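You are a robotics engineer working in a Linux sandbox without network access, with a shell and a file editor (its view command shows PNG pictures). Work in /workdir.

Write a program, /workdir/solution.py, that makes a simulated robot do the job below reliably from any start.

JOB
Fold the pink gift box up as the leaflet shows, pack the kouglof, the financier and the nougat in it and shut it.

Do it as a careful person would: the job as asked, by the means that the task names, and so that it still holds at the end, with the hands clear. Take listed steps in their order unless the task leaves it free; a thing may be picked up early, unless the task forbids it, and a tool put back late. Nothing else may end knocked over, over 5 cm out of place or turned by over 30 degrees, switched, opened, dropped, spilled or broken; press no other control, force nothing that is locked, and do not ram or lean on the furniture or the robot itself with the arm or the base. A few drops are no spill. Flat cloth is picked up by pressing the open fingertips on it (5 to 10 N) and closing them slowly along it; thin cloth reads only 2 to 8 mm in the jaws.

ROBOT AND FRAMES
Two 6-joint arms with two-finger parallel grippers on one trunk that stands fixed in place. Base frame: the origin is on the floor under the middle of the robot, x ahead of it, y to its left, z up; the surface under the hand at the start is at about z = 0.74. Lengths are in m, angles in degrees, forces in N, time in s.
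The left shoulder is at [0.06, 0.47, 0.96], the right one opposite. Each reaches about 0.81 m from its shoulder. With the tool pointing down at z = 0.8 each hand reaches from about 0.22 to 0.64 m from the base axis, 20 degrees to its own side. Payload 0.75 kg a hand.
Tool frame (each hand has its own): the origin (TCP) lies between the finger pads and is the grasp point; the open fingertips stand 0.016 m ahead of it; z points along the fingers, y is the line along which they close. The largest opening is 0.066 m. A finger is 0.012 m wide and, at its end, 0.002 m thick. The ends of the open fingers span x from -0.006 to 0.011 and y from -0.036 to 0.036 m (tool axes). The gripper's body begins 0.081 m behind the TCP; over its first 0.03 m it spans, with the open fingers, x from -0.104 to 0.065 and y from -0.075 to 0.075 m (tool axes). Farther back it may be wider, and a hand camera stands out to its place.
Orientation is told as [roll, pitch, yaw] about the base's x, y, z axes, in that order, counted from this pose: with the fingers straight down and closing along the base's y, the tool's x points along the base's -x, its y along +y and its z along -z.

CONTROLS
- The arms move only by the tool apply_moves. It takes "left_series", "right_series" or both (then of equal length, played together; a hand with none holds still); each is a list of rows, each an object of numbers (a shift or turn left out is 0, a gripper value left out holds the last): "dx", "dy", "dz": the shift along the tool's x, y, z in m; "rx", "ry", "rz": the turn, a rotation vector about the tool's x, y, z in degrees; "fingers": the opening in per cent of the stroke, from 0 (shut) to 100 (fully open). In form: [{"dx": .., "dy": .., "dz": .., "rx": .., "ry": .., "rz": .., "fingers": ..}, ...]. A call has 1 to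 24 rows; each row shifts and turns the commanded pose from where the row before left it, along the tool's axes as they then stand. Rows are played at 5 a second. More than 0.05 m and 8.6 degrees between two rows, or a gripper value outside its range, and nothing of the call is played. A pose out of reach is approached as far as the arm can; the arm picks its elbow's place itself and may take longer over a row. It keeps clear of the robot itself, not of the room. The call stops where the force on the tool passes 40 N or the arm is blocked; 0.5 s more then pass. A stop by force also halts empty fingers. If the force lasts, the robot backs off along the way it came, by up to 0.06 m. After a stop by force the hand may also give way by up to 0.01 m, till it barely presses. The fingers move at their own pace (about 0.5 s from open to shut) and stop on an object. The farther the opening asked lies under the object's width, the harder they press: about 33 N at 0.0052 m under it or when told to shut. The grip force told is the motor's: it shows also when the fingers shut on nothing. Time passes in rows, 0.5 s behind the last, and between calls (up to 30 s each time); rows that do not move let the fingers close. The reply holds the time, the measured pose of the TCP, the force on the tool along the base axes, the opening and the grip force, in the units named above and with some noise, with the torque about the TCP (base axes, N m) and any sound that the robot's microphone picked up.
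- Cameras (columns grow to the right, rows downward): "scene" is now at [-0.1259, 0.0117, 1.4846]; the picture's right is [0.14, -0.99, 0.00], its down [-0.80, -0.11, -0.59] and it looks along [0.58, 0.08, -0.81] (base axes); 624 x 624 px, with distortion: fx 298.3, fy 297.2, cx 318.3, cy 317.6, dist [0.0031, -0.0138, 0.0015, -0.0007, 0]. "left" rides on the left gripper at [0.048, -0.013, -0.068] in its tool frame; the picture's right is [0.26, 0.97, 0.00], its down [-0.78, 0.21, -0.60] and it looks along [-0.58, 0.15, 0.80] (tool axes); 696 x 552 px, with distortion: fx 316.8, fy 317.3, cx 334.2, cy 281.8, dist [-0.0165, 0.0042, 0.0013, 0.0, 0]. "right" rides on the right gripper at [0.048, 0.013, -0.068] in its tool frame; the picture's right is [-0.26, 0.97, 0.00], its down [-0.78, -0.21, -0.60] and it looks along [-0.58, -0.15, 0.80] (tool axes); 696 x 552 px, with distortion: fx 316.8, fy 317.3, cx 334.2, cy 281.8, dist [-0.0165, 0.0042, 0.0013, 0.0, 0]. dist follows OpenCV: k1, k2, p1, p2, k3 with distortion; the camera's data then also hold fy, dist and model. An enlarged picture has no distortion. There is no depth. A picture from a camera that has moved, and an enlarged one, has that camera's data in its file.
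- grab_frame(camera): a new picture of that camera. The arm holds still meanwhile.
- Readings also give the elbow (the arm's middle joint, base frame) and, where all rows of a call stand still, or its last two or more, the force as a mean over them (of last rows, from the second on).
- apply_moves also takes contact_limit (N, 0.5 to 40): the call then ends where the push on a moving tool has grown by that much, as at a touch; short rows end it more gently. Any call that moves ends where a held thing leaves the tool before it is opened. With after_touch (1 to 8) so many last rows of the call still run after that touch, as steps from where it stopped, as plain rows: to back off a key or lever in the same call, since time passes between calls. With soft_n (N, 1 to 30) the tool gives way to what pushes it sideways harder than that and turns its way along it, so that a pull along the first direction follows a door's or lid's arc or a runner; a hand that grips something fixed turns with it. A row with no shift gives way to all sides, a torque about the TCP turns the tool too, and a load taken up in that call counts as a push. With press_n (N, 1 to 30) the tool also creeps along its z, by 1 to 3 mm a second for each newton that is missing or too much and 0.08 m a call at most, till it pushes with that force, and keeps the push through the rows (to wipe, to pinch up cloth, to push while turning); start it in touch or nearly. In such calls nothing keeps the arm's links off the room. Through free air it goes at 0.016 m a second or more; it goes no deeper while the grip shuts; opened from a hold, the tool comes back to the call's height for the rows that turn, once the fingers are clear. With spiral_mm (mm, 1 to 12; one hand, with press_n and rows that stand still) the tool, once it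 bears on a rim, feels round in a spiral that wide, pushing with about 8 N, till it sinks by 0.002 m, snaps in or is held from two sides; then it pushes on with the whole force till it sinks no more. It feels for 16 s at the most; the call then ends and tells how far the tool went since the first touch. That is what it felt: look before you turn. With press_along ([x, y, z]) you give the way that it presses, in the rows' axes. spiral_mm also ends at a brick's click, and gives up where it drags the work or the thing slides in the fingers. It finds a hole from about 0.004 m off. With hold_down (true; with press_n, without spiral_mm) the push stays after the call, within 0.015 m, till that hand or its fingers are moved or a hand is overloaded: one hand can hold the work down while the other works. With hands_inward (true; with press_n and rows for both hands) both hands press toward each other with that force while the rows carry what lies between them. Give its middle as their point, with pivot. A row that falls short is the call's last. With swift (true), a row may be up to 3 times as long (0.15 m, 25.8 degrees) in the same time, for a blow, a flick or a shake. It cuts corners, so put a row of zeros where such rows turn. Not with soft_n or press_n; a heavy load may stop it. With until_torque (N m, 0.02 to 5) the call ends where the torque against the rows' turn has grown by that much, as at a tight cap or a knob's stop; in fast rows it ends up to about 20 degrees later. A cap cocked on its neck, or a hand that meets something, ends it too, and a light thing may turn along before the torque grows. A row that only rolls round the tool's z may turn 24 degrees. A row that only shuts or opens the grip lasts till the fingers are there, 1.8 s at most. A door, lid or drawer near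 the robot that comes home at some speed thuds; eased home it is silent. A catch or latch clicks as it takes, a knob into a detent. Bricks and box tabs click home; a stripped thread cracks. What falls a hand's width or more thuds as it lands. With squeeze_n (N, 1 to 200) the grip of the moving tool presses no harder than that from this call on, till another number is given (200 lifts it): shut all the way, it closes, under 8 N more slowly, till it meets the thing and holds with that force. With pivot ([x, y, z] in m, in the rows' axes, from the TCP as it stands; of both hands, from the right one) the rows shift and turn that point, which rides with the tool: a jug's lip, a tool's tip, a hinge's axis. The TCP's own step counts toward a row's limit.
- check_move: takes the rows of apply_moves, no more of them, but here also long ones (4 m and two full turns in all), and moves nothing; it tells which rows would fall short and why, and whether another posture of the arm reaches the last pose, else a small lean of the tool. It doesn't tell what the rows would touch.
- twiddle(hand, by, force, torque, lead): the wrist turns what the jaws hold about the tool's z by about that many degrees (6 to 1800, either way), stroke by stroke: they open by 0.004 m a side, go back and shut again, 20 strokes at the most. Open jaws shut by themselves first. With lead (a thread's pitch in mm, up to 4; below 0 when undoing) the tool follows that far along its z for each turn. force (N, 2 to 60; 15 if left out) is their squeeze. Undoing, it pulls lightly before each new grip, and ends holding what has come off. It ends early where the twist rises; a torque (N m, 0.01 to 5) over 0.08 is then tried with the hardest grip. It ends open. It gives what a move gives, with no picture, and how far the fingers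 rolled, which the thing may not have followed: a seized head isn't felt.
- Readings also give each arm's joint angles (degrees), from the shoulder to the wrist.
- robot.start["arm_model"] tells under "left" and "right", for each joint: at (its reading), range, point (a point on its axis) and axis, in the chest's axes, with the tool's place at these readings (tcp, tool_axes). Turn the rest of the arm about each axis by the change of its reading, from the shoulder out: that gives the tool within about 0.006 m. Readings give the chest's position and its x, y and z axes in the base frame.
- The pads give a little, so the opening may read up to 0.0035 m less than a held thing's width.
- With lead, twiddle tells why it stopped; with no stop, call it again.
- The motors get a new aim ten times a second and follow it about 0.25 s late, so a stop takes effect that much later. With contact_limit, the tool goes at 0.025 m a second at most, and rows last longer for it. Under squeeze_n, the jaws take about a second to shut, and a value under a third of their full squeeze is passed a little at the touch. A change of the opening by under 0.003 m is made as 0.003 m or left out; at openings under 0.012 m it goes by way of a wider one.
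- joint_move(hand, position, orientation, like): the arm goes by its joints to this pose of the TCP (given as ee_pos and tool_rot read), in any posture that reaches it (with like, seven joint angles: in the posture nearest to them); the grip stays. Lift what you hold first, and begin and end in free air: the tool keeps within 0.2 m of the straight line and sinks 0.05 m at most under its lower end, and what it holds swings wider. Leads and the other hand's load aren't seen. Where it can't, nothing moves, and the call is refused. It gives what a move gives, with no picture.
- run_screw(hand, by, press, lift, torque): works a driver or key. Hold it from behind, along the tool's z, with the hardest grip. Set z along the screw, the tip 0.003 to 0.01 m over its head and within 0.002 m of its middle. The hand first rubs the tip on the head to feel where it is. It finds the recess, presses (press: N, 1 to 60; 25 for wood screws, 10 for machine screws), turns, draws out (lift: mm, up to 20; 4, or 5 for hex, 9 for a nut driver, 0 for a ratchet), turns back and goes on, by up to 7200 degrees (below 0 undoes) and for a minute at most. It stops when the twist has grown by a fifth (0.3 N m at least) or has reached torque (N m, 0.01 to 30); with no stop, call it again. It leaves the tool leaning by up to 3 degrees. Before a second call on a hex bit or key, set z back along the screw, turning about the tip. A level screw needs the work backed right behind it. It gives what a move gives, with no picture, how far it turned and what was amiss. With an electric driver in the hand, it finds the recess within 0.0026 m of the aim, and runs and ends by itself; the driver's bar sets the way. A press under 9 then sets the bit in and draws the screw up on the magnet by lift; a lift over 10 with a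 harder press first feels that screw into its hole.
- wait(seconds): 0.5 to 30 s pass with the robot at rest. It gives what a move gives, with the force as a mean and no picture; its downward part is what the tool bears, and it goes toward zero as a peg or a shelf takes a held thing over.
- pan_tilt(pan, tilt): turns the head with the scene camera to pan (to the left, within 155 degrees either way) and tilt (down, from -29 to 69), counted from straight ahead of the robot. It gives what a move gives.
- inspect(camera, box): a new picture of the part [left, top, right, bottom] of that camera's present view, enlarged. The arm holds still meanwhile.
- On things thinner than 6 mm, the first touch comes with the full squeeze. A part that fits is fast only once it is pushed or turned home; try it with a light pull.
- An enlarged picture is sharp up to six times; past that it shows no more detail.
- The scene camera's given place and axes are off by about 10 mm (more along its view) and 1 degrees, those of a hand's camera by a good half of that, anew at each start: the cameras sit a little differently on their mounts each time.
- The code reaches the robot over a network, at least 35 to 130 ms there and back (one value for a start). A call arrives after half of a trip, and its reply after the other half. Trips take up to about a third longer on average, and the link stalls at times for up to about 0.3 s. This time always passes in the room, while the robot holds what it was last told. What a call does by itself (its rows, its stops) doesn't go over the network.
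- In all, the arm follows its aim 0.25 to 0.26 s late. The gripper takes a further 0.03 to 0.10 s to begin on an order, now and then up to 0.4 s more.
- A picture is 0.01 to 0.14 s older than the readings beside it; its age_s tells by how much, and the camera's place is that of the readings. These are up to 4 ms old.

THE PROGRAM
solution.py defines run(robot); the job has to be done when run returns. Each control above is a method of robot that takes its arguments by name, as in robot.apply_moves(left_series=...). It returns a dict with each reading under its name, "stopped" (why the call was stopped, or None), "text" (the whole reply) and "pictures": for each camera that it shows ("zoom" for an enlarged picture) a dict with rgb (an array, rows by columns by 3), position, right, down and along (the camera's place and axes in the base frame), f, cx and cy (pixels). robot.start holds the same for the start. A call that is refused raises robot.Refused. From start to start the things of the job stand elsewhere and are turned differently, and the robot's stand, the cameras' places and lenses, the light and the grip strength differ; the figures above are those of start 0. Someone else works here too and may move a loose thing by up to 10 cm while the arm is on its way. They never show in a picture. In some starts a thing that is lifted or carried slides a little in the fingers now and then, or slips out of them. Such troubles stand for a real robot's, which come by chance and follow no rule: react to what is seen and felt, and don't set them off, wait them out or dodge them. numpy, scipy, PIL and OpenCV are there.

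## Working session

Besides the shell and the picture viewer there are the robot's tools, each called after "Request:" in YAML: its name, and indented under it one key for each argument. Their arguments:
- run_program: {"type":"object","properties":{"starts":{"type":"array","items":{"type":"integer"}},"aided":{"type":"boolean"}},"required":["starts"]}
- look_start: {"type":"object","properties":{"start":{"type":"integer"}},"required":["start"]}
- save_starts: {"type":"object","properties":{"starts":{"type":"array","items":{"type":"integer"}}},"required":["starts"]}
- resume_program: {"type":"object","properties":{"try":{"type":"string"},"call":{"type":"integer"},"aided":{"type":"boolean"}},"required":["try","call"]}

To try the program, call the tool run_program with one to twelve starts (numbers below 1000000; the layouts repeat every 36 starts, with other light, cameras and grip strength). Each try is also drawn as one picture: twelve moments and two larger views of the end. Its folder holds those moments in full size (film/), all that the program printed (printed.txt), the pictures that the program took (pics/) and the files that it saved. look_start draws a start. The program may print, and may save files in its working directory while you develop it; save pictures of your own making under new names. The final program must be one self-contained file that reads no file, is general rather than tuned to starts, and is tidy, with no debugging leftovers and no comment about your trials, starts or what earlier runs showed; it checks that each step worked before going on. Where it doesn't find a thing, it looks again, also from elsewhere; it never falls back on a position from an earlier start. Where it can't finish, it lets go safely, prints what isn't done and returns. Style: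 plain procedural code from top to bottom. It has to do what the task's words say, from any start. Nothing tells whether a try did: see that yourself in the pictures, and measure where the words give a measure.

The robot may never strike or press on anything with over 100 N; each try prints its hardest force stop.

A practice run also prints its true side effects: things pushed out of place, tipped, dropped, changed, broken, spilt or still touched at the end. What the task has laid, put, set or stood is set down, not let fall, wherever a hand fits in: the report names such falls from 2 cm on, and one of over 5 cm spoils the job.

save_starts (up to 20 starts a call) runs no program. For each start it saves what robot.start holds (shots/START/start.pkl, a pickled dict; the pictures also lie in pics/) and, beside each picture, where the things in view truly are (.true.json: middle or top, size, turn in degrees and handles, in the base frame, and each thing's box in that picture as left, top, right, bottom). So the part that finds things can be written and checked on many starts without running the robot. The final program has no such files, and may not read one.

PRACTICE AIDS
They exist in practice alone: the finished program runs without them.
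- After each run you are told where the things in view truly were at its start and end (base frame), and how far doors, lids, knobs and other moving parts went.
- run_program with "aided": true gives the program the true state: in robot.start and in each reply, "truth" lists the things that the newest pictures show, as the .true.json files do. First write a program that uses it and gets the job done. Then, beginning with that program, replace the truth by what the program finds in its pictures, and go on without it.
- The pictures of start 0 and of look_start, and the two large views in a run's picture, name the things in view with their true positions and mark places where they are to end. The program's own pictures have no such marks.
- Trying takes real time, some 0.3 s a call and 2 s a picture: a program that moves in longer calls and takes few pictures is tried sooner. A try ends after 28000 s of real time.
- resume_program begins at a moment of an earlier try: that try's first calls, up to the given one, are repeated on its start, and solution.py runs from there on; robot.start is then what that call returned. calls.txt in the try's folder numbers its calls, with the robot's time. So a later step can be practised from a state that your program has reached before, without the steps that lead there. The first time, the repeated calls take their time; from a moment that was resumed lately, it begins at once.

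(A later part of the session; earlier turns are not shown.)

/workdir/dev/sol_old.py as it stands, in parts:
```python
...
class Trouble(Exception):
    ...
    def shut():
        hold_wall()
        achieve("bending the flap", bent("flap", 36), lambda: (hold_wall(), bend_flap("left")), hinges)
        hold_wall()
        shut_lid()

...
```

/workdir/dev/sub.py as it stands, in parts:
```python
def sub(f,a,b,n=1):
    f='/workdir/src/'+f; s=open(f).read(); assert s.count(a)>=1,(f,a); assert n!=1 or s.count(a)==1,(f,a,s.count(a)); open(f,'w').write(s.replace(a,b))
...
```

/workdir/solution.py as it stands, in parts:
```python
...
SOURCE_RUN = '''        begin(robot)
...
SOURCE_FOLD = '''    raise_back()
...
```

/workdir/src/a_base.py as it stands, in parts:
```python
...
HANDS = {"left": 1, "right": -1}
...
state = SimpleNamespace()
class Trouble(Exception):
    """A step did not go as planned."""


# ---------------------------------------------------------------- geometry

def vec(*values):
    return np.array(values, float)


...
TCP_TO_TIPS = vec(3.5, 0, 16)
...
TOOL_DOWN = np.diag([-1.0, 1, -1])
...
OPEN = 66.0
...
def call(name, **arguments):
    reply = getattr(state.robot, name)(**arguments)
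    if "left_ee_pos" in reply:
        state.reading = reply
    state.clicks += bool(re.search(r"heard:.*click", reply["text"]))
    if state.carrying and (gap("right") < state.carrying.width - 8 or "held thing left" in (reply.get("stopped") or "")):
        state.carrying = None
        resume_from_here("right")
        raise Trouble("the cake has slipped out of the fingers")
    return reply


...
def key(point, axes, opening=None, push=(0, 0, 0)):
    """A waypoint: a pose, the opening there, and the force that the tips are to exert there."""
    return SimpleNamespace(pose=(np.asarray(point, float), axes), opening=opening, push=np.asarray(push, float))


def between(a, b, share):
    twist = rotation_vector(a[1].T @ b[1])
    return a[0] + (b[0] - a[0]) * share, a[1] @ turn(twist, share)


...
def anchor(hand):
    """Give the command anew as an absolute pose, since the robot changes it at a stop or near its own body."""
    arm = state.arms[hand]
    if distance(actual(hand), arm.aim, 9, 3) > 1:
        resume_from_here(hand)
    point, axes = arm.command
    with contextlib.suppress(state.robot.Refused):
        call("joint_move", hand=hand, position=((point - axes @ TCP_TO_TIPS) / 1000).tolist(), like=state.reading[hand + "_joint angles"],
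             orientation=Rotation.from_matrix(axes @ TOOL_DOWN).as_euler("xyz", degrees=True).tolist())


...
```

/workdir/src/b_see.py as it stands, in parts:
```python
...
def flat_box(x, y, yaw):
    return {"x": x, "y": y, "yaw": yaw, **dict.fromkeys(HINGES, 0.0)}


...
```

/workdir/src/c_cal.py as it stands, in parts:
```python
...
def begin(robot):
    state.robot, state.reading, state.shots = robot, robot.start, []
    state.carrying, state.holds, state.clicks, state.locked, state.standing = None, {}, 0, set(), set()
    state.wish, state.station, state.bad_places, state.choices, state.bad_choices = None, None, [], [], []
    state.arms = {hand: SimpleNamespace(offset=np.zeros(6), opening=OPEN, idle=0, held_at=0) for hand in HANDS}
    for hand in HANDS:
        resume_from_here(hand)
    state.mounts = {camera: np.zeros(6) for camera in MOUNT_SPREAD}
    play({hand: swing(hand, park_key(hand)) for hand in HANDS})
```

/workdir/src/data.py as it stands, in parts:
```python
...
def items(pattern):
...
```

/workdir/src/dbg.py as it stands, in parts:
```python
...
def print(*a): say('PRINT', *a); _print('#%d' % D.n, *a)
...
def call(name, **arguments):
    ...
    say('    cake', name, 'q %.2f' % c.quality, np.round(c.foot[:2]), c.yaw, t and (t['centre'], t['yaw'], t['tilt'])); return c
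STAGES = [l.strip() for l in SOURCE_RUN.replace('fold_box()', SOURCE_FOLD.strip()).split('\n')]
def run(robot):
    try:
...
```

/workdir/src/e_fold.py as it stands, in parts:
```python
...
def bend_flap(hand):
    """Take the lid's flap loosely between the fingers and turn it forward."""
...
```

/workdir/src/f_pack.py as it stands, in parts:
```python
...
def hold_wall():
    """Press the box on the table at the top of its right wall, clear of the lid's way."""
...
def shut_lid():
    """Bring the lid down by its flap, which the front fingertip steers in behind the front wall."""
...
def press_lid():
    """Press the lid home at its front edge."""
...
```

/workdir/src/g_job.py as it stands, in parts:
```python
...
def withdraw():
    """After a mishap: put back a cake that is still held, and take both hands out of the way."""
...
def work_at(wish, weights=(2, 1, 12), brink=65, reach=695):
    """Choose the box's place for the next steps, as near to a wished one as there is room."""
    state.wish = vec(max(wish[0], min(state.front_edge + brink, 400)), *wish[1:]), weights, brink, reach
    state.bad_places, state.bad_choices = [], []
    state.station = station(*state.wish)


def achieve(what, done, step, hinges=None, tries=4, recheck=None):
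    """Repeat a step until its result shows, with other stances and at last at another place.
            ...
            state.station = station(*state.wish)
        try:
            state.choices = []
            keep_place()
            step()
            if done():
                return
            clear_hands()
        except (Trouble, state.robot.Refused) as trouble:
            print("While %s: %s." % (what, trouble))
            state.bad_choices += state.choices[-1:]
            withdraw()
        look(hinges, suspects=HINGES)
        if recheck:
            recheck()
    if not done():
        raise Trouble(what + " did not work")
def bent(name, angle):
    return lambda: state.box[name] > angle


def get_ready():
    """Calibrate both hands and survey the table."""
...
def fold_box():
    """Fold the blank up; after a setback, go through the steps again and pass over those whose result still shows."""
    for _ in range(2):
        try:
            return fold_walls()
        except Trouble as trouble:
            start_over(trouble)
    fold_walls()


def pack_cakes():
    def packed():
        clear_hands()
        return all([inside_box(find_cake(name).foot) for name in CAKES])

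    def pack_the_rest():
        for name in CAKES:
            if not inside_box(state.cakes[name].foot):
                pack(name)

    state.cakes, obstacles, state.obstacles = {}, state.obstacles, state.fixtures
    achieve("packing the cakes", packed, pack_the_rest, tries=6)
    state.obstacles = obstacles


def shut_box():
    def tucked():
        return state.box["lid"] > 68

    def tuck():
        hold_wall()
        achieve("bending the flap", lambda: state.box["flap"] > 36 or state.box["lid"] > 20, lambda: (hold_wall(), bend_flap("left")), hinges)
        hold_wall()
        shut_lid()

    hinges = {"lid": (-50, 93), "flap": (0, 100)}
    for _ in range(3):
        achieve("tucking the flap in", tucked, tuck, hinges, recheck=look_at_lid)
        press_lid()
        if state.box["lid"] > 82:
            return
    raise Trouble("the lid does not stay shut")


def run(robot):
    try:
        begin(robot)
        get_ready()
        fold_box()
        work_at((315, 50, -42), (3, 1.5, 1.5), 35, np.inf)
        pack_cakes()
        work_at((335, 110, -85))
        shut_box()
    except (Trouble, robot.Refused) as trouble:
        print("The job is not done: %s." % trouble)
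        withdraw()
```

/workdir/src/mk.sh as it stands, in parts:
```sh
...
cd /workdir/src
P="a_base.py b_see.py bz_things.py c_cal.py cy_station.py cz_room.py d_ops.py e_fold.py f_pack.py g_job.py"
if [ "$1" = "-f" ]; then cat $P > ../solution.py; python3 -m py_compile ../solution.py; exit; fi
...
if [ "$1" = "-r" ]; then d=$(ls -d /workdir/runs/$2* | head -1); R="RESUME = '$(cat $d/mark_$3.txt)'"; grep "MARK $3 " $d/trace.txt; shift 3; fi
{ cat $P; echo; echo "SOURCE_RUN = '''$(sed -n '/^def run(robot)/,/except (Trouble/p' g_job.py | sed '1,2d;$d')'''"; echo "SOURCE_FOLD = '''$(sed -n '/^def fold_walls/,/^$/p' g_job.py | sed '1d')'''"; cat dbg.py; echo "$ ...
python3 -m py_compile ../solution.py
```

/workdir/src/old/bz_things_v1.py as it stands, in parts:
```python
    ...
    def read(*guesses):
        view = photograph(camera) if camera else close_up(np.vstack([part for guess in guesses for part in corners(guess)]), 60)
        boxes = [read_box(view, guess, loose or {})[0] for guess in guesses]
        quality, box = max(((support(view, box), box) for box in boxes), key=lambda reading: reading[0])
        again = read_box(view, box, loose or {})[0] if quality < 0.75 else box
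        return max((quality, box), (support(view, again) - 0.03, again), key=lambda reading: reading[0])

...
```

```bash
cd /workdir/src; sed -n 1,137p b_see.py; sed -n 160,406p b_see.py
```

```text
# ---------------------------------------------------------------- box model

def panel_table():
    """Each panel's parent, a point on its hinge, the way it points and its outline, on the flat blank."""
    def mirrored(half):
        return half + [(-u, v) for u, v in reversed(half)]

    panels = {
        "floor": (None, (0, 0), (0, 1), mirrored([(108.2, -51.5), (108.2, 51.5)])),
        "front": ("floor", (0, -51.5), (0, -1),
                  mirrored([(4, -98.6), (9, -102.5), (11, -108.8), (105.3, -108.8), (105.3, -51.5)])),
        "back": ("floor", (0, 51.5), (0, 1), mirrored([(105.3, 51.5), (105.3, 109.3)])),
        "lid": ("back", (0, 109.3), (0, 1), mirrored([(97.3, 109.3), (97.3, 209)])),
        "flap": ("lid", (0, 209), (0, 1),
                 mirrored([(92.2, 209), (92.2, 238), (89.5, 249), (82, 257.5), (70, 260.8)])),
    }
    ear = [(105.3, 54.3), (148.5, 54.3), (152.5, 58), (152.5, 91), (127.3, 105.2), (105.3, 106.7)]
    wing = [(97.3, 111.5), (105, 113), (117, 119.5), (130, 132.5), (145.7, 154.5), (145.7, 185.5), (97.3, 202)]
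    for side, s in (("left", -1), ("right", 1)):
        for name, parent, hinge, outline in (
                ("front ear", "front", 105.3, [(u, -v) for u, v in reversed(ear)]),
                ("back ear", "back", 105.3, ear),
                ("wing", "lid", 97.3, wing),
                ("outer", "floor", 108.2, [(108.2, -52.5), (166.3, -52.5), (166.3, 52.5), (108.2, 52.5)]),
                ("top", side + " outer", 166.3, [(166.3, -48.5), (173.2, -48.5), (173.2, 48.5), (166.3, 48.5)]),
                ("inner", side + " top", 173.2, [(173.2, -48.3), (229, -46), (229, -9.5), (231.5, -9.5),
                                                 (231.5, 9.5), (229, 9.5), (229, 46), (173.2, 48.3)])):
            panels[side + " " + name] = (parent, (s * hinge, 0), (s, 0), [(s * u, v) for u, v in outline[::s]])
    return {name: SimpleNamespace(parent=parent, hinge=vec(*hinge, CARD / 2), outward=vec(*outward, 0),
                                  outline=np.array([(u, v, CARD / 2) for u, v in outline]))
            for name, (parent, hinge, outward, outline) in panels.items()}


PANELS = panel_table()
HINGES = list(PANELS)[1:]


def placements(box):
    """For each panel, the rotation and shift that take it from the flat blank into the room."""
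    placed = {"floor": (turn(Z, box["yaw"]), vec(box["x"], box["y"], TABLE))}
    for name in HINGES:
        panel = PANELS[name]
        axes, shift = placed[panel.parent]
        fold = turn(vec(panel.outward[1], -panel.outward[0], 0), box[name])
        placed[name] = axes @ fold, shift + axes @ (panel.hinge - fold @ panel.hinge)
    return placed


def flat_box(x, y, yaw):
    return {"x": x, "y": y, "yaw": yaw, **dict.fromkeys(HINGES, 0.0)}


def corners(box):
    return [PANELS[name].outline @ axes.T + shift for name, (axes, shift) in placements(box).items()]


def at(u, v, z):
    """A point of the box frame, in the room."""
    return vec(state.box["x"], state.box["y"], TABLE) + along(u, v, z)


def along(u, v, z):
    """A direction of the box frame, in the room."""
    return turn(Z, state.box["yaw"]) @ vec(u, v, z)


def silhouette(outlines, shape):
    mask = np.zeros(shape[:2], np.uint8)
    for outline in outlines:
        cv2.fillPoly(mask, [np.round(outline * 8).astype(np.int32)], 1, shift=3)
    return mask


PANEL_MAPS = np.array([silhouette([2 * panel.outline[:, :2] + 540], (1080, 1080)) for panel in PANELS.values()], bool)


def on_panel(number, points):
    """Whether points of the flat blank lie on a panel."""
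    cells = np.clip(np.round(2 * points[..., :2] + 540), 0, 1079).astype(int)
    return PANEL_MAPS[number, cells[..., 1], cells[..., 0]]


def border_samples(spacing=5.0):
    """Points on the panels' borders: their panel's number, place and outward direction on the flat blank."""
    samples = []
    for number, panel in enumerate(PANELS.values()):
        for a, b in zip(panel.outline, np.roll(panel.outline, -1, axis=0)):
            count, normal = int(np.linalg.norm(b - a) / spacing), unit(np.cross(b - a, Z))
            normal *= -1 if on_panel(number, (a + b) / 2 + normal) else 1
            samples += [(number, *(a + (b - a) * (i + 0.5) / count), *normal) for i in range(count)]
    samples = np.array(samples)
    return samples[:, 0].astype(int), samples[:, 1:4], samples[:, 4:]


BORDER_PANEL, BORDER_POINT, BORDER_NORMAL = border_samples()
BORDER_CUT = ~np.any([on_panel(number, BORDER_POINT + BORDER_NORMAL) for number in range(len(PANELS))], axis=0)
BORDER_HINGE = ~BORDER_CUT & (np.sum(BORDER_NORMAL * [list(PANELS.values())[n].outward for n in BORDER_PANEL], axis=1) < -0.99)


def stacked(box):
    return [np.array(part) for part in zip(*placements(box).values())]


def border(box, eye, chosen=slice(None)):
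    """Border points on the faces that look toward `eye`, with the outward direction and the face's normal at each."""
    axes, shifts = (part[BORDER_PANEL[chosen]] for part in stacked(box))
    points = np.einsum("nij,nj->ni", axes, BORDER_POINT[chosen]) + shifts
    faces = axes[:, :, 2] * np.sign(np.sum((eye - points) * axes[:, :, 2], axis=1, keepdims=True))
    return points + faces * CARD / 2, np.einsum("nij,nj->ni", axes, BORDER_NORMAL[chosen]), faces


def first_hit(box, eye, points):
    """The share of the way from the eye to each point at which the line of sight meets the card."""
    axes, shifts = stacked(box)
    origins, rays = np.einsum("pi,pij->pj", eye - shifts, axes)[:, None], (points - eye) @ axes
    shares = (CARD / 2 - origins[..., 2]) / (rays[..., 2] + 1e-9)
    hits = on_panel(np.arange(len(axes))[:, None], origins + rays * shares[..., None])
    return np.where(hits, shares, np.inf).min(0)


# ---------------------------------------------------------------- pictures

def colour_maps(rgb):
    """For each pixel: how surely it is the card's pink, whether it is the robot's grey, its brightness, and whether the robot is near."""
    red, green, blue = np.moveaxis(np.log(rgb + 8), -1, 0)
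    tint = blue - green + 0.75 * (red - green)
    wood = tint[(rgb[..., 0] > 0.6 * np.percentile(rgb[..., 0], 90)) & (tint > -0.28)]
    contrast = np.clip((262 - rgb[..., 1]) / 45, 0.3, 1)
    level = (np.percentile(wood, 12) + 0.02) * contrast if wood.size else 0
    grey = (red - blue < np.interp(rgb[..., 0], (70, 130), (0.36, 0.05))) & (rgb[..., 1] < 215)
    pink = np.clip((tint - level - 0.05 * contrast) / (0.13 * contrast), 0, 1) * ~grey
    robot = cv2.dilate(cv2.erode(np.uint8(grey), np.ones((5, 5))), np.ones((17, 17)))
    return np.dstack([pink, grey, green, robot]).astype(np.float32)




def project(view, points, pose=None):
    origin, axes = pose or view.pose
    local = (points - origin) @ axes
    x, y = np.moveaxis(np.clip(local[..., :2] / np.maximum(local[..., 2:], 1), -1.8, 1.8), -1, 0)
    k1, k2, p1, p2, k3 = view.dist
    r2 = np.minimum(x * x + y * y, 2.4)
    gain = 1 + k1 * r2 + k2 * r2 ** 2 + k3 * r2 ** 3
    return view.centre + view.focal * np.stack([x * gain + 2 * p1 * x * y + p2 * (r2 + 2 * x * x),
                                                y * gain + p1 * (r2 + 2 * y * y) + 2 * p2 * x * y], -1)


def sample(image, pixels):
    pixels = pixels.astype(np.float32)
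    return cv2.remap(image, pixels[..., 0], pixels[..., 1], cv2.INTER_LINEAR, borderMode=cv2.BORDER_CONSTANT)


def photograph(camera):
    return as_view(call("grab_frame", camera=camera)["pictures"][camera], camera)


def overviews():
    """Pictures of the whole table, with the head turned further for each."""
    for pan in (10, -8, 28):
        call("pan_tilt", pan=pan, tilt=53)
        state.overview = photograph("scene")
        yield state.overview


def close_up(points, margin=25):
    """An enlarged picture of the head camera that holds these points."""
    pixels = project(state.overview, np.asarray(points))
    low, high = pixels.min(0), pixels.max(0)
    size = state.overview.rgb.shape[0]
    half = int(min(max(52, (high - low).max() / 2 + margin / 3), size / 2 - 1))
    u, v = np.clip((low + high) / 2, half, size - half).astype(int).tolist()
    reply = call("inspect", camera="scene", box=[u - half, v - half, u + half, v + half])
    return as_view(reply["pictures"]["zoom"], "scene")


def search(view, box, reach, turns, cell=4.0):
    """The shift and turn on the table that lay the box's silhouette best on the pink in a picture."""
    eye, size = view.pose[0], int(310 / cell)
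    span = int(reach / cell) + size
    grid = np.arange(-span, span + 1) * cell
    gx, gy = np.meshgrid(box["x"] + grid, box["y"] + grid)
    pixels = project(view, np.dstack([gx, gy, np.full_like(gx, TABLE + CARD)]))
    score = sample(2 * view.colours[..., 0] + view.colours[..., 1] - 1, pixels)
    found = []
    for yaw in box["yaw"] + np.asarray(turns):
        shadows = [eye[:2] + (c[:, :2] - eye[:2]) * (eye[2] - TABLE - CARD) / (eye[2] - c[:, 2:])
                   for c in corners({**box, "yaw": yaw})]
        inside = silhouette([(s - (box["x"], box["y"])) / cell + size for s in shadows], (2 * size + 1,) * 2)
        around = cv2.dilate(inside, np.ones((13, 13), np.uint8))
        template = 2 * inside.astype(np.float32) - around
        _, best, _, (i, j) = cv2.minMaxLoc(cv2.matchTemplate(score, template, cv2.TM_CCORR))
        found.append((best / around.sum(), grid[i + size], grid[j + size], yaw))
    quality, dx, dy, yaw = max(found)
    return {**box, "x": box["x"] + dx, "y": box["y"] + dy, "yaw": yaw}, quality


def expected_edges(view, box, pose=None):
    """The border samples that a picture should show, with their pixels and normals there.

    Where a sample stands before more card, `inside` is set, and `lag` tells how far off in pixels the change of shade lies.
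    """
    pose = pose or view.pose
    points, outward, faces = border(box, pose[0])
    sight = (pose[0] - points) / np.linalg.norm(pose[0] - points, axis=1, keepdims=True)
    across = np.cross(sight, np.cross(outward, faces))
    across *= np.sign(np.sum(across * outward, axis=1, keepdims=True)) / np.linalg.norm(across, axis=1, keepdims=True)
    own, near, far = first_hit(box, pose[0], np.r_[points - 3 * outward, points + 3 * across, points + 6 * across]).reshape(3, -1)
    folds = np.array([0] + [box[name] for name in HINGES])[BORDER_PANEL] * BORDER_HINGE
    free = np.isinf(near) & np.isinf(far)
    inside = np.isfinite(near) & np.isfinite(far) & ((near > 1.008) | (np.abs(np.abs(folds) - 62) < 42) & (near > 0.99))
    chosen = np.flatnonzero((own > 1) & (np.sum(faces * sight, axis=1) > 0.1) & (free | inside))
    concave = np.sign(np.sum(faces * stacked(box)[0][BORDER_PANEL, :, 2], axis=1))
    lag = -CARD / 2 * (faces * (BORDER_CUT & (np.sum(outward * sight, axis=1) > 0))[:, None]
                       + outward * (concave * np.tan(np.radians(np.clip(folds, -100, 100)) / 2))[:, None])
    pixels, tangents, aside, lag = project(view, (points + [0 * lag, np.cross(outward, faces), across, lag])[:, chosen], pose)
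    normals = (tangents - pixels)[:, ::-1] * (1, -1) / (np.linalg.norm(tangents - pixels, axis=1, keepdims=True) + 1e-9)
    normals *= np.sign(np.sum(normals * (aside - pixels), axis=1, keepdims=True))
    return SimpleNamespace(chosen=chosen, pixels=pixels, normals=normals, inside=inside[chosen],
                           lag=np.sum((lag - pixels) * normals, axis=1) * inside[chosen])


def edge_profiles(view, edges, reach):
    """Offsets along the edges' normals, how clearly an edge shows at each, and whether the robot is in the way there."""
    offsets = np.arange(-reach - 5, reach + 5.1, 0.5)
    if not len(edges.chosen):
        return offsets[10:-10], *np.zeros((2, 0, len(offsets) - 20))
    across = edges.pixels[:, None] + edges.normals[:, None] * (offsets + edges.lag[:, None])[..., None]
    pink, grey, shade, robot = np.moveaxis(sample(view.colours, across), -1, 0)

    def at_offset(profile, pixels):
        return profile[:, 10 + int(2 * pixels):len(offsets) - 10 + int(2 * pixels)]

    ending = (sum(at_offset(pink, d) for d in (-3, -1.5, -0.5)) - at_offset(pink, 0.5) - 2 * at_offset(pink, 1.5)) / 3
    slope = np.abs(np.gradient(shade, axis=1))
    change = sum(at_offset(slope, d) * (3 - abs(d)) for d in np.arange(-2.5, 2.6, 0.5)) / 3
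    change = np.maximum(change - 2 * (at_offset(slope, -5) + at_offset(slope, 5)) - 0.03, 0)
    change *= np.minimum(at_offset(pink, -5), at_offset(pink, 5)) / (change + 0.08)
    hidden = np.where(edges.inside[:, None], np.maximum(at_offset(grey, -5), at_offset(grey, 5)),
                      np.minimum(at_offset(grey, 1.5), at_offset(grey, 3)))
    strength = np.where(edges.inside[:, None], change, np.maximum(ending, 0.6 * change)) * (1 - hidden)
    return offsets[10:-10], strength, np.maximum(hidden, at_offset(robot, 0))


def find_edges(view, box, reach, pose=None):
    """Where edges show near the expected ones: sample numbers, pixels and normals."""
    edges = expected_edges(view, box, pose)
    offsets, strength, _ = edge_profiles(view, edges, reach)
    best = np.argmax(strength - 0.3 * np.abs(offsets) / reach, axis=1)
    weights = np.maximum(strength - 0.3, 0) ** 2 * (np.abs(offsets - offsets[best, None]) < 2.2)
    found = weights.max(1) > 0.02
    shifts = weights[found] @ offsets / weights[found].sum(1)
    return edges.chosen[found], edges.pixels[found] + edges.normals[found] * shifts[:, None], edges.normals[found]


def evidence(view, box):
    """For each expected edge: how clearly it shows and how surely it should; and the edges themselves."""
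    edges = expected_edges(view, box)
    _, strength, hidden = edge_profiles(view, edges, 2)
    strength = strength.max(1, initial=0)
    return strength, np.maximum(1 - hidden.max(1, initial=0), strength > 0.3), edges


def agreement(view, box):
    """The expected edges that the picture bears out, less a share of those that it belies."""
    strength, due, edges = evidence(view, box)
    return np.sum(strength - due * np.where(edges.inside, 0.25, 0.35))


def edge_errors(view, box, edges, pose=None):
    pose = pose or view.pose
    chosen, pixels, normals = edges
    return np.sum((project(view, border(box, pose[0], chosen)[0], pose) - pixels) * normals, axis=1)


def robust_fit(errors, spread, noise, guess=0, rounds=10):
    """Parameters, near zero by `spread`, that make the errors small; outliers count little."""
    def residuals(x):
        e = errors(x * spread) / noise
        return np.r_[np.sign(e) * np.sqrt(np.log1p(e * e)), x]

    return least_squares(residuals, guess / spread, max_nfev=rounds, xtol=1e-3).x * spread


def fit_box(view, box, spreads, reaches=(14, 7, 4, 3)):
    """Fit the named entries of the box to a picture."""
    names, spread, start = list(spreads), vec(*spreads.values()), dict(box)

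    def changed(x):
        return {**start, **{name: start[name] + d for name, d in zip(names, x)}}

    x = np.zeros(len(names))
    for reach in reaches:
        edges = find_edges(view, changed(x), reach)
        if len(edges[0]) < 12:
            return start
        x = robust_fit(lambda x: edge_errors(view, changed(x), edges), spread, max(1.0, reach / 4), x)
    return changed(x)


RANGES = {"front": (0, 150), "back": (0, 150), "lid": (-50, 93), "flap": (-25, 125), "ear": (-45, 160),
          "wing": (-10, 175), "outer": (0, 92), "top": (0, 100), "inner": (0, 125)}
FOLLOWERS = {"back": "lid", "lid": "flap", **{side + part: side + " inner" for side in HANDS for part in (" outer", " top")}}


def doubtful(view, box):
    """The hinges that carry a panel whose edges a picture does not bear out."""
    strength, due, edges = evidence(view, box)
    missed = np.bincount(BORDER_PANEL[edges.chosen], np.maximum(due - 0.5, 0) * np.where(strength > 0.3, -0.6, 2), len(PANELS))
    names = {name for name, count in zip(PANELS, missed) if count > 3}
    for name in reversed(HINGES):
        if name in names:
            names.add(PANELS[name].parent)
    return [name for name in HINGES if name in names]


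def sweep(view, box, name, low, high, toll=0):
    """The box with one hinge at the angle that fits a picture best; a turn has to gain more than `toll`.

    The panel that follows may go along or keep its direction.
    """
    follower = FOLLOWERS.get(name)

    def merit(guess):
        change = abs(guess[name] - box[name])
        return agreement(view, guess) - change / 40 - toll * min(1, change / 12)

    guesses = [{**box, name: angle} for angle in np.arange(low, high + 1, 1.5 if name in ("back", "lid") else 3)]
    if follower:
        low, high = RANGES[follower.split()[-1]]
        guesses += [{**guess, follower: angle} for guess in guesses
                    for angle in [box[follower] + box[name] - guess[name]] if low < angle < high]
    return max([box] + guesses, key=merit)


def refined(view, box, loose):
    spreads = {"x": 6, "y": 6, "yaw": 3, **{name: 1.5 for name in HINGES if abs(box[name]) > 1.5 and name not in state.locked}}
    return fit_box(view, box, {**spreads, **dict.fromkeys(loose, 4)}, (8, 4, 3))


def read_box(view, box, loose):
    """The box as a picture shows it.  The hinges named in `loose` may be anywhere within their ranges."""
    for _ in range(3):
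        box = rough = fit_box(view, box, {"x": 6, "y": 6, "yaw": 3}, (14, 7))
        for name, (low, high) in loose.items():
            box = sweep(view, box, name, low, high)
        box = refined(view, box, loose)
        if spread_of(place(box) - place(rough)) < 6:
            break
    return box


def revised(view, box, suspects=()):
    """The box with those hinges set right that a picture shows to have turned unawares."""
    names = suspects
    for _ in range(5):
        guesses = [(sweep(view, box, name, *RANGES[name.split()[-1]], 5), name)
                   for name in sorted({*names, *doubtful(view, box)} - state.locked)]
        guesses = [(agreement(view, guess), name, guess) for guess, name in guesses if abs(guess[name] - box[name]) > 3]
        if not guesses:
            break
        _, name, guess = max(guesses)
        box = refined(view, guess, [name, FOLLOWERS.get(name, name)])
        names = [other for _, other, _ in guesses if other != name]
    return box


def fit_camera(view, box, reaches):
    """The camera's pose as the flat blank's outline tells it, and the edges that tell so."""
    pose = view.pose
    for reach in reaches:
        edges = find_edges(view, box, reach, pose)
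        if len(edges[0]) < 30:
            return None

        def changed(x, start=pose):
            return start[0] + x[3:], start[1] @ turn(x[:3], 1)

        pose = changed(robust_fit(lambda x: edge_errors(view, box, edges, changed(x)), vec(3, 3, 3, 15, 15, 15),
                                  max(0.7, reach / 5)))
    good = np.abs(edge_errors(view, box, edges, pose)) < 1.5
    return tuple(part[good] for part in edges) if good.sum() > max(30, 0.6 * len(good)) else None
```

```bash
cd /workdir/src; sed -n 1,108p c_cal.py; sed -n 1,82p cz_room.py; tail -2 cz_room.py; head -5 bz_things.py
```

```text
# ---------------------------------------------------------------- calibration

MOUNT_SPREAD = {"scene": vec(1, 1, 1, 8, 8, 12), "left": vec(0.6, 0.6, 0.6, 4, 4, 6), "right": vec(0.6, 0.6, 0.6, 4, 4, 6)}
OFFSET_SPREAD = vec(1.5, 1.5, 1.5, 3, 3, 3)


def park_key(hand):
    return key((270, 430 * HANDS[hand], 985), TOOL_DOWN, OPEN)


def find_blank():
    """Look for the flat blank on the whole table."""
    for view in overviews():
        box, quality = search(view, flat_box(360, 160, -90), 260, range(-180, 180, 4))
        if quality > 0.3:
            return box
    raise Trouble("the flat box is not in sight")


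def survey_poses(hand, count):
    """Poses, as unlike as may be, from which a hand's camera looks down on the blank."""
    far = max(540, max(c[:, 0].max() for c in corners(state.box)) - 20)
    found = []
    for (u, v), height, azimuth, tilt, spin in itertools.product(
            ((-130, 50), (0, 110), (130, 50), (-150, -30), (150, -30)), (95, 165), range(0, 360, 45), (12, 30, 46), range(0, 360, 45)):
        axes = tool_axes(direction(azimuth, tilt), direction(spin, 90))
        look = axes @ unit((-0.3, 0, 0.95))
        if look[2] > -0.78:
            continue
        pose = at(u, v, 0) + look * height / look[2], axes
        wrist = pose[0] - axes @ WRIST_TO_TIPS
        q = inverse(hand, pose)
        if (reachable(hand, pose, 14) and abs(q[3]) < 95 and q[4] > 25 and pose[0][0] > 235
                and max(wrist[0], pose[0][0] + 60) + 50 < far and np.linalg.norm(wrist - shoulder(hand)) > 260):
            found.append(q)
    if len(found) < 3 * count:
        raise Trouble("the %s hand cannot look at the blank" % hand)
    found = np.array(found)
    scaled = found / (25, 35, 60, 35, 35, 90)
    picked = [np.argmin(np.abs(scaled - np.median(scaled, axis=0)).sum(1))]
    while len(picked) < count:
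        picked.append(np.argmax(np.linalg.norm(scaled[:, None] - scaled[picked], axis=2).min(1)))
    return [forward(hand, q) for q in sorted(found[picked], key=lambda q: q[5] + q[3] / 2)]


def adjust(shots):
    """Fit the joints' offsets, the cameras' mounts and the blank's place to all edges seen so far."""
    cameras, boxes = list(state.mounts), list({id(box): box for _, box, _ in shots}.values())
    spread = np.r_[np.concatenate([MOUNT_SPREAD[c] for c in cameras]), OFFSET_SPREAD, OFFSET_SPREAD,
                   np.tile((30, 30, 4), len(boxes))]
    starts = [vec(box["x"], box["y"], box["yaw"]) for box in boxes]

    def apply(x):
        state.mounts = dict(zip(cameras, x[:18].reshape(3, 6)))
        for hand, offset in zip(HANDS, x[18:30].reshape(2, 6)):
            state.arms[hand].offset = offset
        for box, start, change in zip(boxes, starts, x[30:].reshape(-1, 3)):
            box["x"], box["y"], box["yaw"] = start + change
        for view, _, _ in shots:
            view.pose = camera_pose(view)

    def errors(x):
        apply(x)
        return np.concatenate([edge_errors(*shot) for shot in shots])

    x = np.zeros(len(spread))
    for noise in (12, 4, 2):
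        x = robust_fit(errors, spread, noise, x, 15)
    apply(x)


def survey_shot(view, box):
    """Match one picture with the flat blank, though its camera's place is known only roughly."""
    told = view.pose
    seen, _ = search(view, box, 70, range(-12, 13, 2))
    back = turn(Z, box["yaw"] - seen["yaw"])
    view.pose = back @ (told[0] - (seen["x"], seen["y"], 0)) + (box["x"], box["y"], 0), back @ told[1]
    edges = fit_camera(view, box, (24, 14, 8, 4, 3))
    view.pose = told
    return edges and (view, box, edges)


def calibrate(hand):
    """Learn where the hand really is from how its camera sees the flat blank."""
    for _ in range(3):
        box = state.box = find_blank()
        shots = [survey_shot(close_up(np.vstack(corners(box))), box)]
        for pose in survey_poses(hand, 8):
            play({hand: swing(hand, key(*pose, OPEN)) + [key(*pose, OPEN)]})
            shots.append(survey_shot(photograph(hand), box))
        play({hand: swing(hand, park_key(hand))})
        shots = [shot for shot in shots if shot]
        if len(shots) > 4 and spread_of(place(find_blank()) - place(box)) < 17:
            break
    else:
        raise Trouble("the %s hand's camera does not make out the flat box" % hand)
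    state.shots += shots
    adjust(state.shots)
    state.box, state.overview.pose = dict(box), camera_pose(state.overview)
    for name in HANDS:
        resume_from_here(name)
        anchor(name)


def begin(robot):
    state.robot, state.reading, state.shots = robot, robot.start, []


# ---------------------------------------------------------------- room for the hands

HAND_BLOCKS = np.array([((-34, -75, -116), (27, 75, -97)), ((-108, -21, -151), (-34, 21, -112)),
                        ((28, -23, -100), (66, 23, -60)), ((-35, -35, -250), (35, 35, -116)),
                        ((-25, -30, -97), (22, 30, -60))], float)
HAND_POINTS = np.concatenate([list(itertools.product(*[np.linspace(a, b, 2 + int((b - a) / 22)) for a, b in zip(*block)]))
                              for block in HAND_BLOCKS] + [[(0, 0, -depth) for depth in range(20, 60, 10)]])
PLATFORM = vec(170, 833)  # the front and the top of the robot's stand


def panel_points(number, panel, spacing=9):
    outline = panel.outline[:, :2].astype(np.float32)
    grid = itertools.product(*[np.arange(low + 4, high, spacing) for low, high in zip(outline.min(0), outline.max(0))])
    inside = [(u, v, CARD / 2) for u, v in grid if cv2.pointPolygonTest(outline, (float(u), float(v)), False) > 0]
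    return np.array(inside + list(BORDER_POINT[BORDER_PANEL == number]))


PANEL_POINTS = {name: panel_points(number, panel) for number, (name, panel) in enumerate(PANELS.items())}


def box_points(folds=None, ignore=()):
    placed = placements({**state.box, **(folds or {})})
    return np.concatenate([PANEL_POINTS[name] @ axes.T + shift for name, (axes, shift) in placed.items()
                           if name not in ignore])


def hand_points(pose):
    return pose[0] + HAND_POINTS @ pose[1].T


def distance_to_hand(waypoint, points, tips=0):
    """How near the points come to the hand, leaving out the fingers' last `tips` mm."""
    local = (points - waypoint.pose[0]) @ waypoint.pose[1]
    local = local[np.sum((local + 120 * Z) ** 2, axis=1) < 170 ** 2]
    depth, opening = -local[:, 2], OPEN if waypoint.opening is None else waypoint.opening
    taper = np.clip(depth, 0, 71)
    fingers = np.column_stack([np.abs(local[:, 0] + taper / 20) - TIP_HALF_WIDTH - 0.31 * taper,
                               np.abs(np.abs(local[:, 1]) - opening / 2 - 1 - taper / 5) - 1 - taper / 5,
                               np.maximum(tips - depth, depth - 97)])
    outside = np.concatenate([np.maximum(HAND_BLOCKS[:4, :1] - local, local - HAND_BLOCKS[:4, 1:]), [fingers]])
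    return np.min(np.linalg.norm(np.maximum(outside, 0), axis=2) + np.minimum(outside.max(2), 0), initial=40)


def distance_to_cake(waypoint, points):
    """How near the points come to a cake in the fingers."""
    if not state.carrying:
        return np.inf
    apart = points - waypoint.pose[0]
    return np.maximum(np.hypot(*apart.T[:2]) - 34, np.abs(apart[:, 2] - 7) - 12).min()


def margins(hand, waypoint, cloud, tips, apart=True):
    """What is left to the joints' limits and to all that the hand might hit; 15 is ample."""
    q = np.nan_to_num(inverse(hand, waypoint.pose) - state.arms[hand].offset, nan=-200)
    body = hand_points(waypoint.pose)
    commanded = hand_points(forward(hand, q + state.arms[hand].offset + deflection(hand, q, waypoint.push))) if waypoint.push.any() else body
    commanded = np.r_[commanded, waypoint.pose[0] + np.outer((-0.5, 0.5), waypoint.pose[1][:, 1]) * (waypoint.opening or 0)]
    other = hand_points(state.arms["left" if hand == "right" else "right"].aim)
    joints = np.minimum(q - JOINT_LOW, JOINT_HIGH - q) * (1, 2, 1, 1, 1, 1)
    joints[2] = min(joints[2], (UPPER_ARM + FOREARM) * (1 - cos((q[2] - ELBOW_SET) / 2)))
    room = np.r_[joints,
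                 np.maximum(commanded[:, 0] - PLATFORM[0], commanded[:, 2] - PLATFORM[1]).min() - 12,
                 body[:, 2].min() - TABLE - 5,
                 distance_to_hand(waypoint, state.obstacles, tips) - 6]
    return np.r_[room, distance_to_hand(waypoint, other) - 12 if apart else 40,
                 min(distance_to_hand(waypoint, cloud, tips) * 1.2, distance_to_cake(waypoint, cloud))]


def strain(hand, waypoints, cloud, tips=22, moved=()):
    """Zero for waypoints with ample room; it grows as they come near a limit or a thing.

    If the box goes along with the last waypoints, `moved` holds its points for each of them.
    """
    clouds = [cloud] * (len(waypoints) - len(moved)) + list(moved)
    least = np.min([margins(hand, waypoint, points, tips, points is cloud) for waypoint, points in zip(waypoints, clouds)], axis=0)
    jumps = np.diff([inverse(hand, waypoint.pose) for waypoint in waypoints], axis=0)
    return (np.sum(np.maximum(15 - least, 0) ** 2)
            + 1000 * (np.any(least[:6] < (0, 0, 0, 40, 6, 0)) or np.any(np.abs(jumps) > 140)))


        raise Trouble("the %s arm does not reach %s" % (hand, np.round(goal.pose[0])))
    play({hand: min(routes)[2]})


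# ---------------------------------------------------------------- the other things on the table

CAKES = {"financier": vec(56, 28, 18), "kouglof": vec(46, 46, 23), "nougat": vec(32, 32, 21)}
```

```bash
cd /workdir/src; cp -r ../src /workdir/dev/src_before_tidy 2>/dev/null; cat > /tmp/e1.py <<'EOF'
exec(open('/tmp/sub.py').read())
sub('a_base.py','''    """A step did not go as planned."""
''','''    """A step did not go as planned."""


class Refusal(Trouble):
    """The robot did not take a call."""
''')
sub('a_base.py','''    reply = getattr(state.robot, name)(**arguments)
''','''    """Use one of the robot's controls, keep its readings, count the clicks and notice a cake that is lost."""
    try:
        reply = getattr(state.robot, name)(**arguments)
    except state.robot.Refused as refusal:
        raise Refusal("%s was refused: %s" % (name, refusal)) from refusal
''')
sub('a_base.py','''    with contextlib.suppress(state.robot.Refused):
        call("joint_move", hand=hand, position=((point - axes @ TCP_TO_TIPS) / 1000).tolist(), like=state.reading[hand + "_joint angles"],
             orientation=Rotation.from_matrix(axes @ TOOL_DOWN).as_euler("xyz", degrees=True).tolist())''','''    with contextlib.suppress(Refusal):
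        call("joint_move", hand=hand, position=((point - axes @ TCP_TO_TIPS) / 1000).tolist(),
             orientation=Rotation.from_matrix(axes @ TOOL_DOWN).as_euler("xyz", degrees=True).tolist(),
             like=state.reading[hand + "_joint angles"])''')
sub('g_job.py','except (Trouble, state.robot.Refused) as trouble:','except Trouble as trouble:')
sub('c_cal.py','''    return key((270, 430 * HANDS[hand], 985), TOOL_DOWN, OPEN)
''','''    return key((270, 430 * HANDS[hand], 985), TOOL_DOWN, OPEN)
''')
sub('c_cal.py','''OFFSET_SPREAD = vec(1.5, 1.5, 1.5, 3, 3, 3)
''','''OFFSET_SPREAD = vec(1.5, 1.5, 1.5, 3, 3, 3)
SEARCH_MIDDLE = 360, 160
''')
sub('c_cal.py','flat_box(360, 160, -90), 260','flat_box(*SEARCH_MIDDLE, -90), 260')
between('c_cal.py','def begin(robot):','    state.wish,','''def begin(robot):
    """Set the state up and take both hands out of the head camera's view."""
    state.robot, state.reading, state.shots = robot, robot.start, []
    state.box, state.obstacles = flat_box(*SEARCH_MIDDLE, -90), np.zeros((0, 3))
    state.carrying, state.holds, state.clicks, state.locked, state.standing = None, {}, 0, set(), set()
''')
sub('g_job.py','''    state.cakes, obstacles, state.obstacles =''','''    work_at((315, 50, -42), (3, 1.5, 1.5), 35, np.inf)
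    state.cakes, obstacles, state.obstacles =''')
between('g_job.py','def shut_box():',None,'''def shut_box():
    def bend():
        hold_wall()
        bend_flap("left")

    def tuck():
        achieve("bending the flap", lambda: state.box["flap"] > 36 or state.box["lid"] > 20, bend, hinges)
        hold_wall()
        shut_lid()

    work_at((335, 110, -85))
    hinges = {"lid": (-50, 93), "flap": (0, 100)}
    for _ in range(3):
        achieve("tucking the flap in", bent("lid", 68), tuck, hinges, recheck=look_at_lid)
        press_lid()
        if state.box["lid"] > 82:
            return
    raise Trouble("the lid does not stay shut")


def run(robot):
    undone = {"folding the box": fold_box, "packing the cakes": pack_cakes, "shutting the box": shut_box}
    try:
        begin(robot)
        get_ready()
        for name, step in list(undone.items()):
            step()
            del undone[name]
        print("The box is folded, packed and shut.")
    except Trouble as trouble:
        print("Not done: %s (%s)." % (", ".join(undone), trouble))
    withdraw()
''')
sub('dbg.py',"STAGES = [l.strip() for l in SOURCE_RUN.replace('fold_box()', SOURCE_FOLD.strip()).split('\\n')]","STAGES = ['begin(robot)', 'get_ready()'] + [l.strip() for l in SOURCE_FOLD.strip().split('\\n')] + ['pass', 'pack_cakes()', 'pass', 'shut_box()', 'withdraw()']")
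EOF
python3 /tmp/e1.py; python3 - <<'EOF'
s=open('/workdir/src/mk.sh').read()
i=s.index('echo "SOURCE_RUN'); j=s.index('echo "SOURCE_FOLD')
open('/workdir/src/mk.sh','w').write(s[:i]+s[j:])
EOF
./mk.sh -f; awk 'length>130{print FILENAME":"FNR": "$0}' a_base.py b_see.py bz_things.py c_cal.py cy_station.py cz_room.py d_ops.py e_fold.py f_pack.py g_job.py; python3 - <<'EOF'
import ast,collections
t=ast.parse(open('/workdir/solution.py').read())
used=collections.Counter(n.id for n in ast.walk(t) if isinstance(n,ast.Name) and isinstance(n.ctx,ast.Load))
for n in ast.walk(t):
    if isinstance(n,ast.FunctionDef):
        if not used[n.name]: print('unused def',n.name)
        loads={x.id for x in ast.walk(n) if isinstance(x,ast.Name) and isinstance(x.ctx,ast.Load)}
        for a in n.args.args+n.args.kwonlyargs:
            if a.arg not in loads: print('unused arg',n.name,a.arg)
        for x in ast.walk(n):
            if isinstance(x,ast.Name) and isinstance(x.ctx,ast.Store) and x.id not in loads and x.id!='_': print('unused local',n.name,x.id)
for n in t.body:
    if isinstance(n,ast.Assign):
        for x in ast.walk(n):
            if isinstance(x,ast.Name) and isinstance(x.ctx,ast.Store) and not used[x.id]: print('unused global',x.id)
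at=collections.Counter((n.attr,type(n.ctx).__name__) for n in ast.walk(t) if isinstance(n,ast.Attribute) and isinstance(n.value,ast.Name) and n.value.id=='state')
print([a for a,c in at if c=='Store' and not at[a,'Load']])
EOF
```

```text
b_see.py:126:     """For each pixel: how surely it is the card's pink, whether it is the robot's grey, its brightness, and whether the robot is near."""
b_see.py:142:     view = SimpleNamespace(camera=camera, rgb=rgb, colours=colour_maps(rgb), told=(1000 * np.array(picture["position"]), left @ right),
bz_things.py:80:         dish = largest_patch(table & (y < 150) & (tint < np.median(tint[table]) - 0.22) & (red > np.median(red[table]) - 0.3), points)
bz_things.py:132:         box = best([revised(view, refined(view, guess, ()), suspects) for guess in (box, state.box)[:1 + (support(view, box) < 0.7)]])
c_cal.py:28:             ((-130, 50), (0, 110), (130, 50), (-150, -30), (150, -30)), (95, 165), range(0, 360, 45), (12, 30, 46), range(0, 360, 45)):
cy_station.py:62:         cost = (np.hypot(dx, dy) + 20 * abs(share - 0.5) + np.sum(15 * np.maximum(least - room, 0) + 1.5 * np.maximum(25 - room, 0))
cz_room.py:58:     commanded = hand_points(forward(hand, q + state.arms[hand].offset + deflection(hand, q, waypoint.push))) if waypoint.push.any() else body
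cz_room.py:77:     least = np.min([margins(hand, waypoint, points, tips, points is cloud) for waypoint, points in zip(waypoints, clouds)], axis=0)
e_fold.py:134:     look({"front": (0, 100), "left front ear": (-24, 3), "right front ear": (-24, 3)}, {"left front ear": 0, "right front ear": 0})
e_fold.py:174:         return [w((edge + 9, height + 4), 66, OPEN, 1), w((edge + 7, height), 66, OPEN, 1), w((edge - 9, height), 66, OPEN, 1, (-2, 0))] + [
e_fold.py:224:             return w(polar(np.interp(angle, (outer, 92), (63, 68.5)), angle) - polar(6.25, 136), 46, 0, 0, polar(newtons, angle + 90))
f_pack.py:33:     keys = plan(*easiest("left", plan, (-40, 40), (0, 15), (180, 0), (0, 14) if name == "flap" else (0,), ignore=[name], way=way[::2]))[2:]
g_job.py:42:             slide(state.station, {"right": [(150, 0), (125, 75), (85, -20), (70, 130)], "left": [(-60, 60), (-85, 0), (-60, 130)]})
g_job.py:94:         achieve("drawing the blank nearer", lambda: np.hypot(*(goal - place())[:2]) < 30, lambda: slide(goal, {"left": [(0, 35)]}))
unused def wrap
unused local support edges
unused local hover_over given
unused def run
['support']
```

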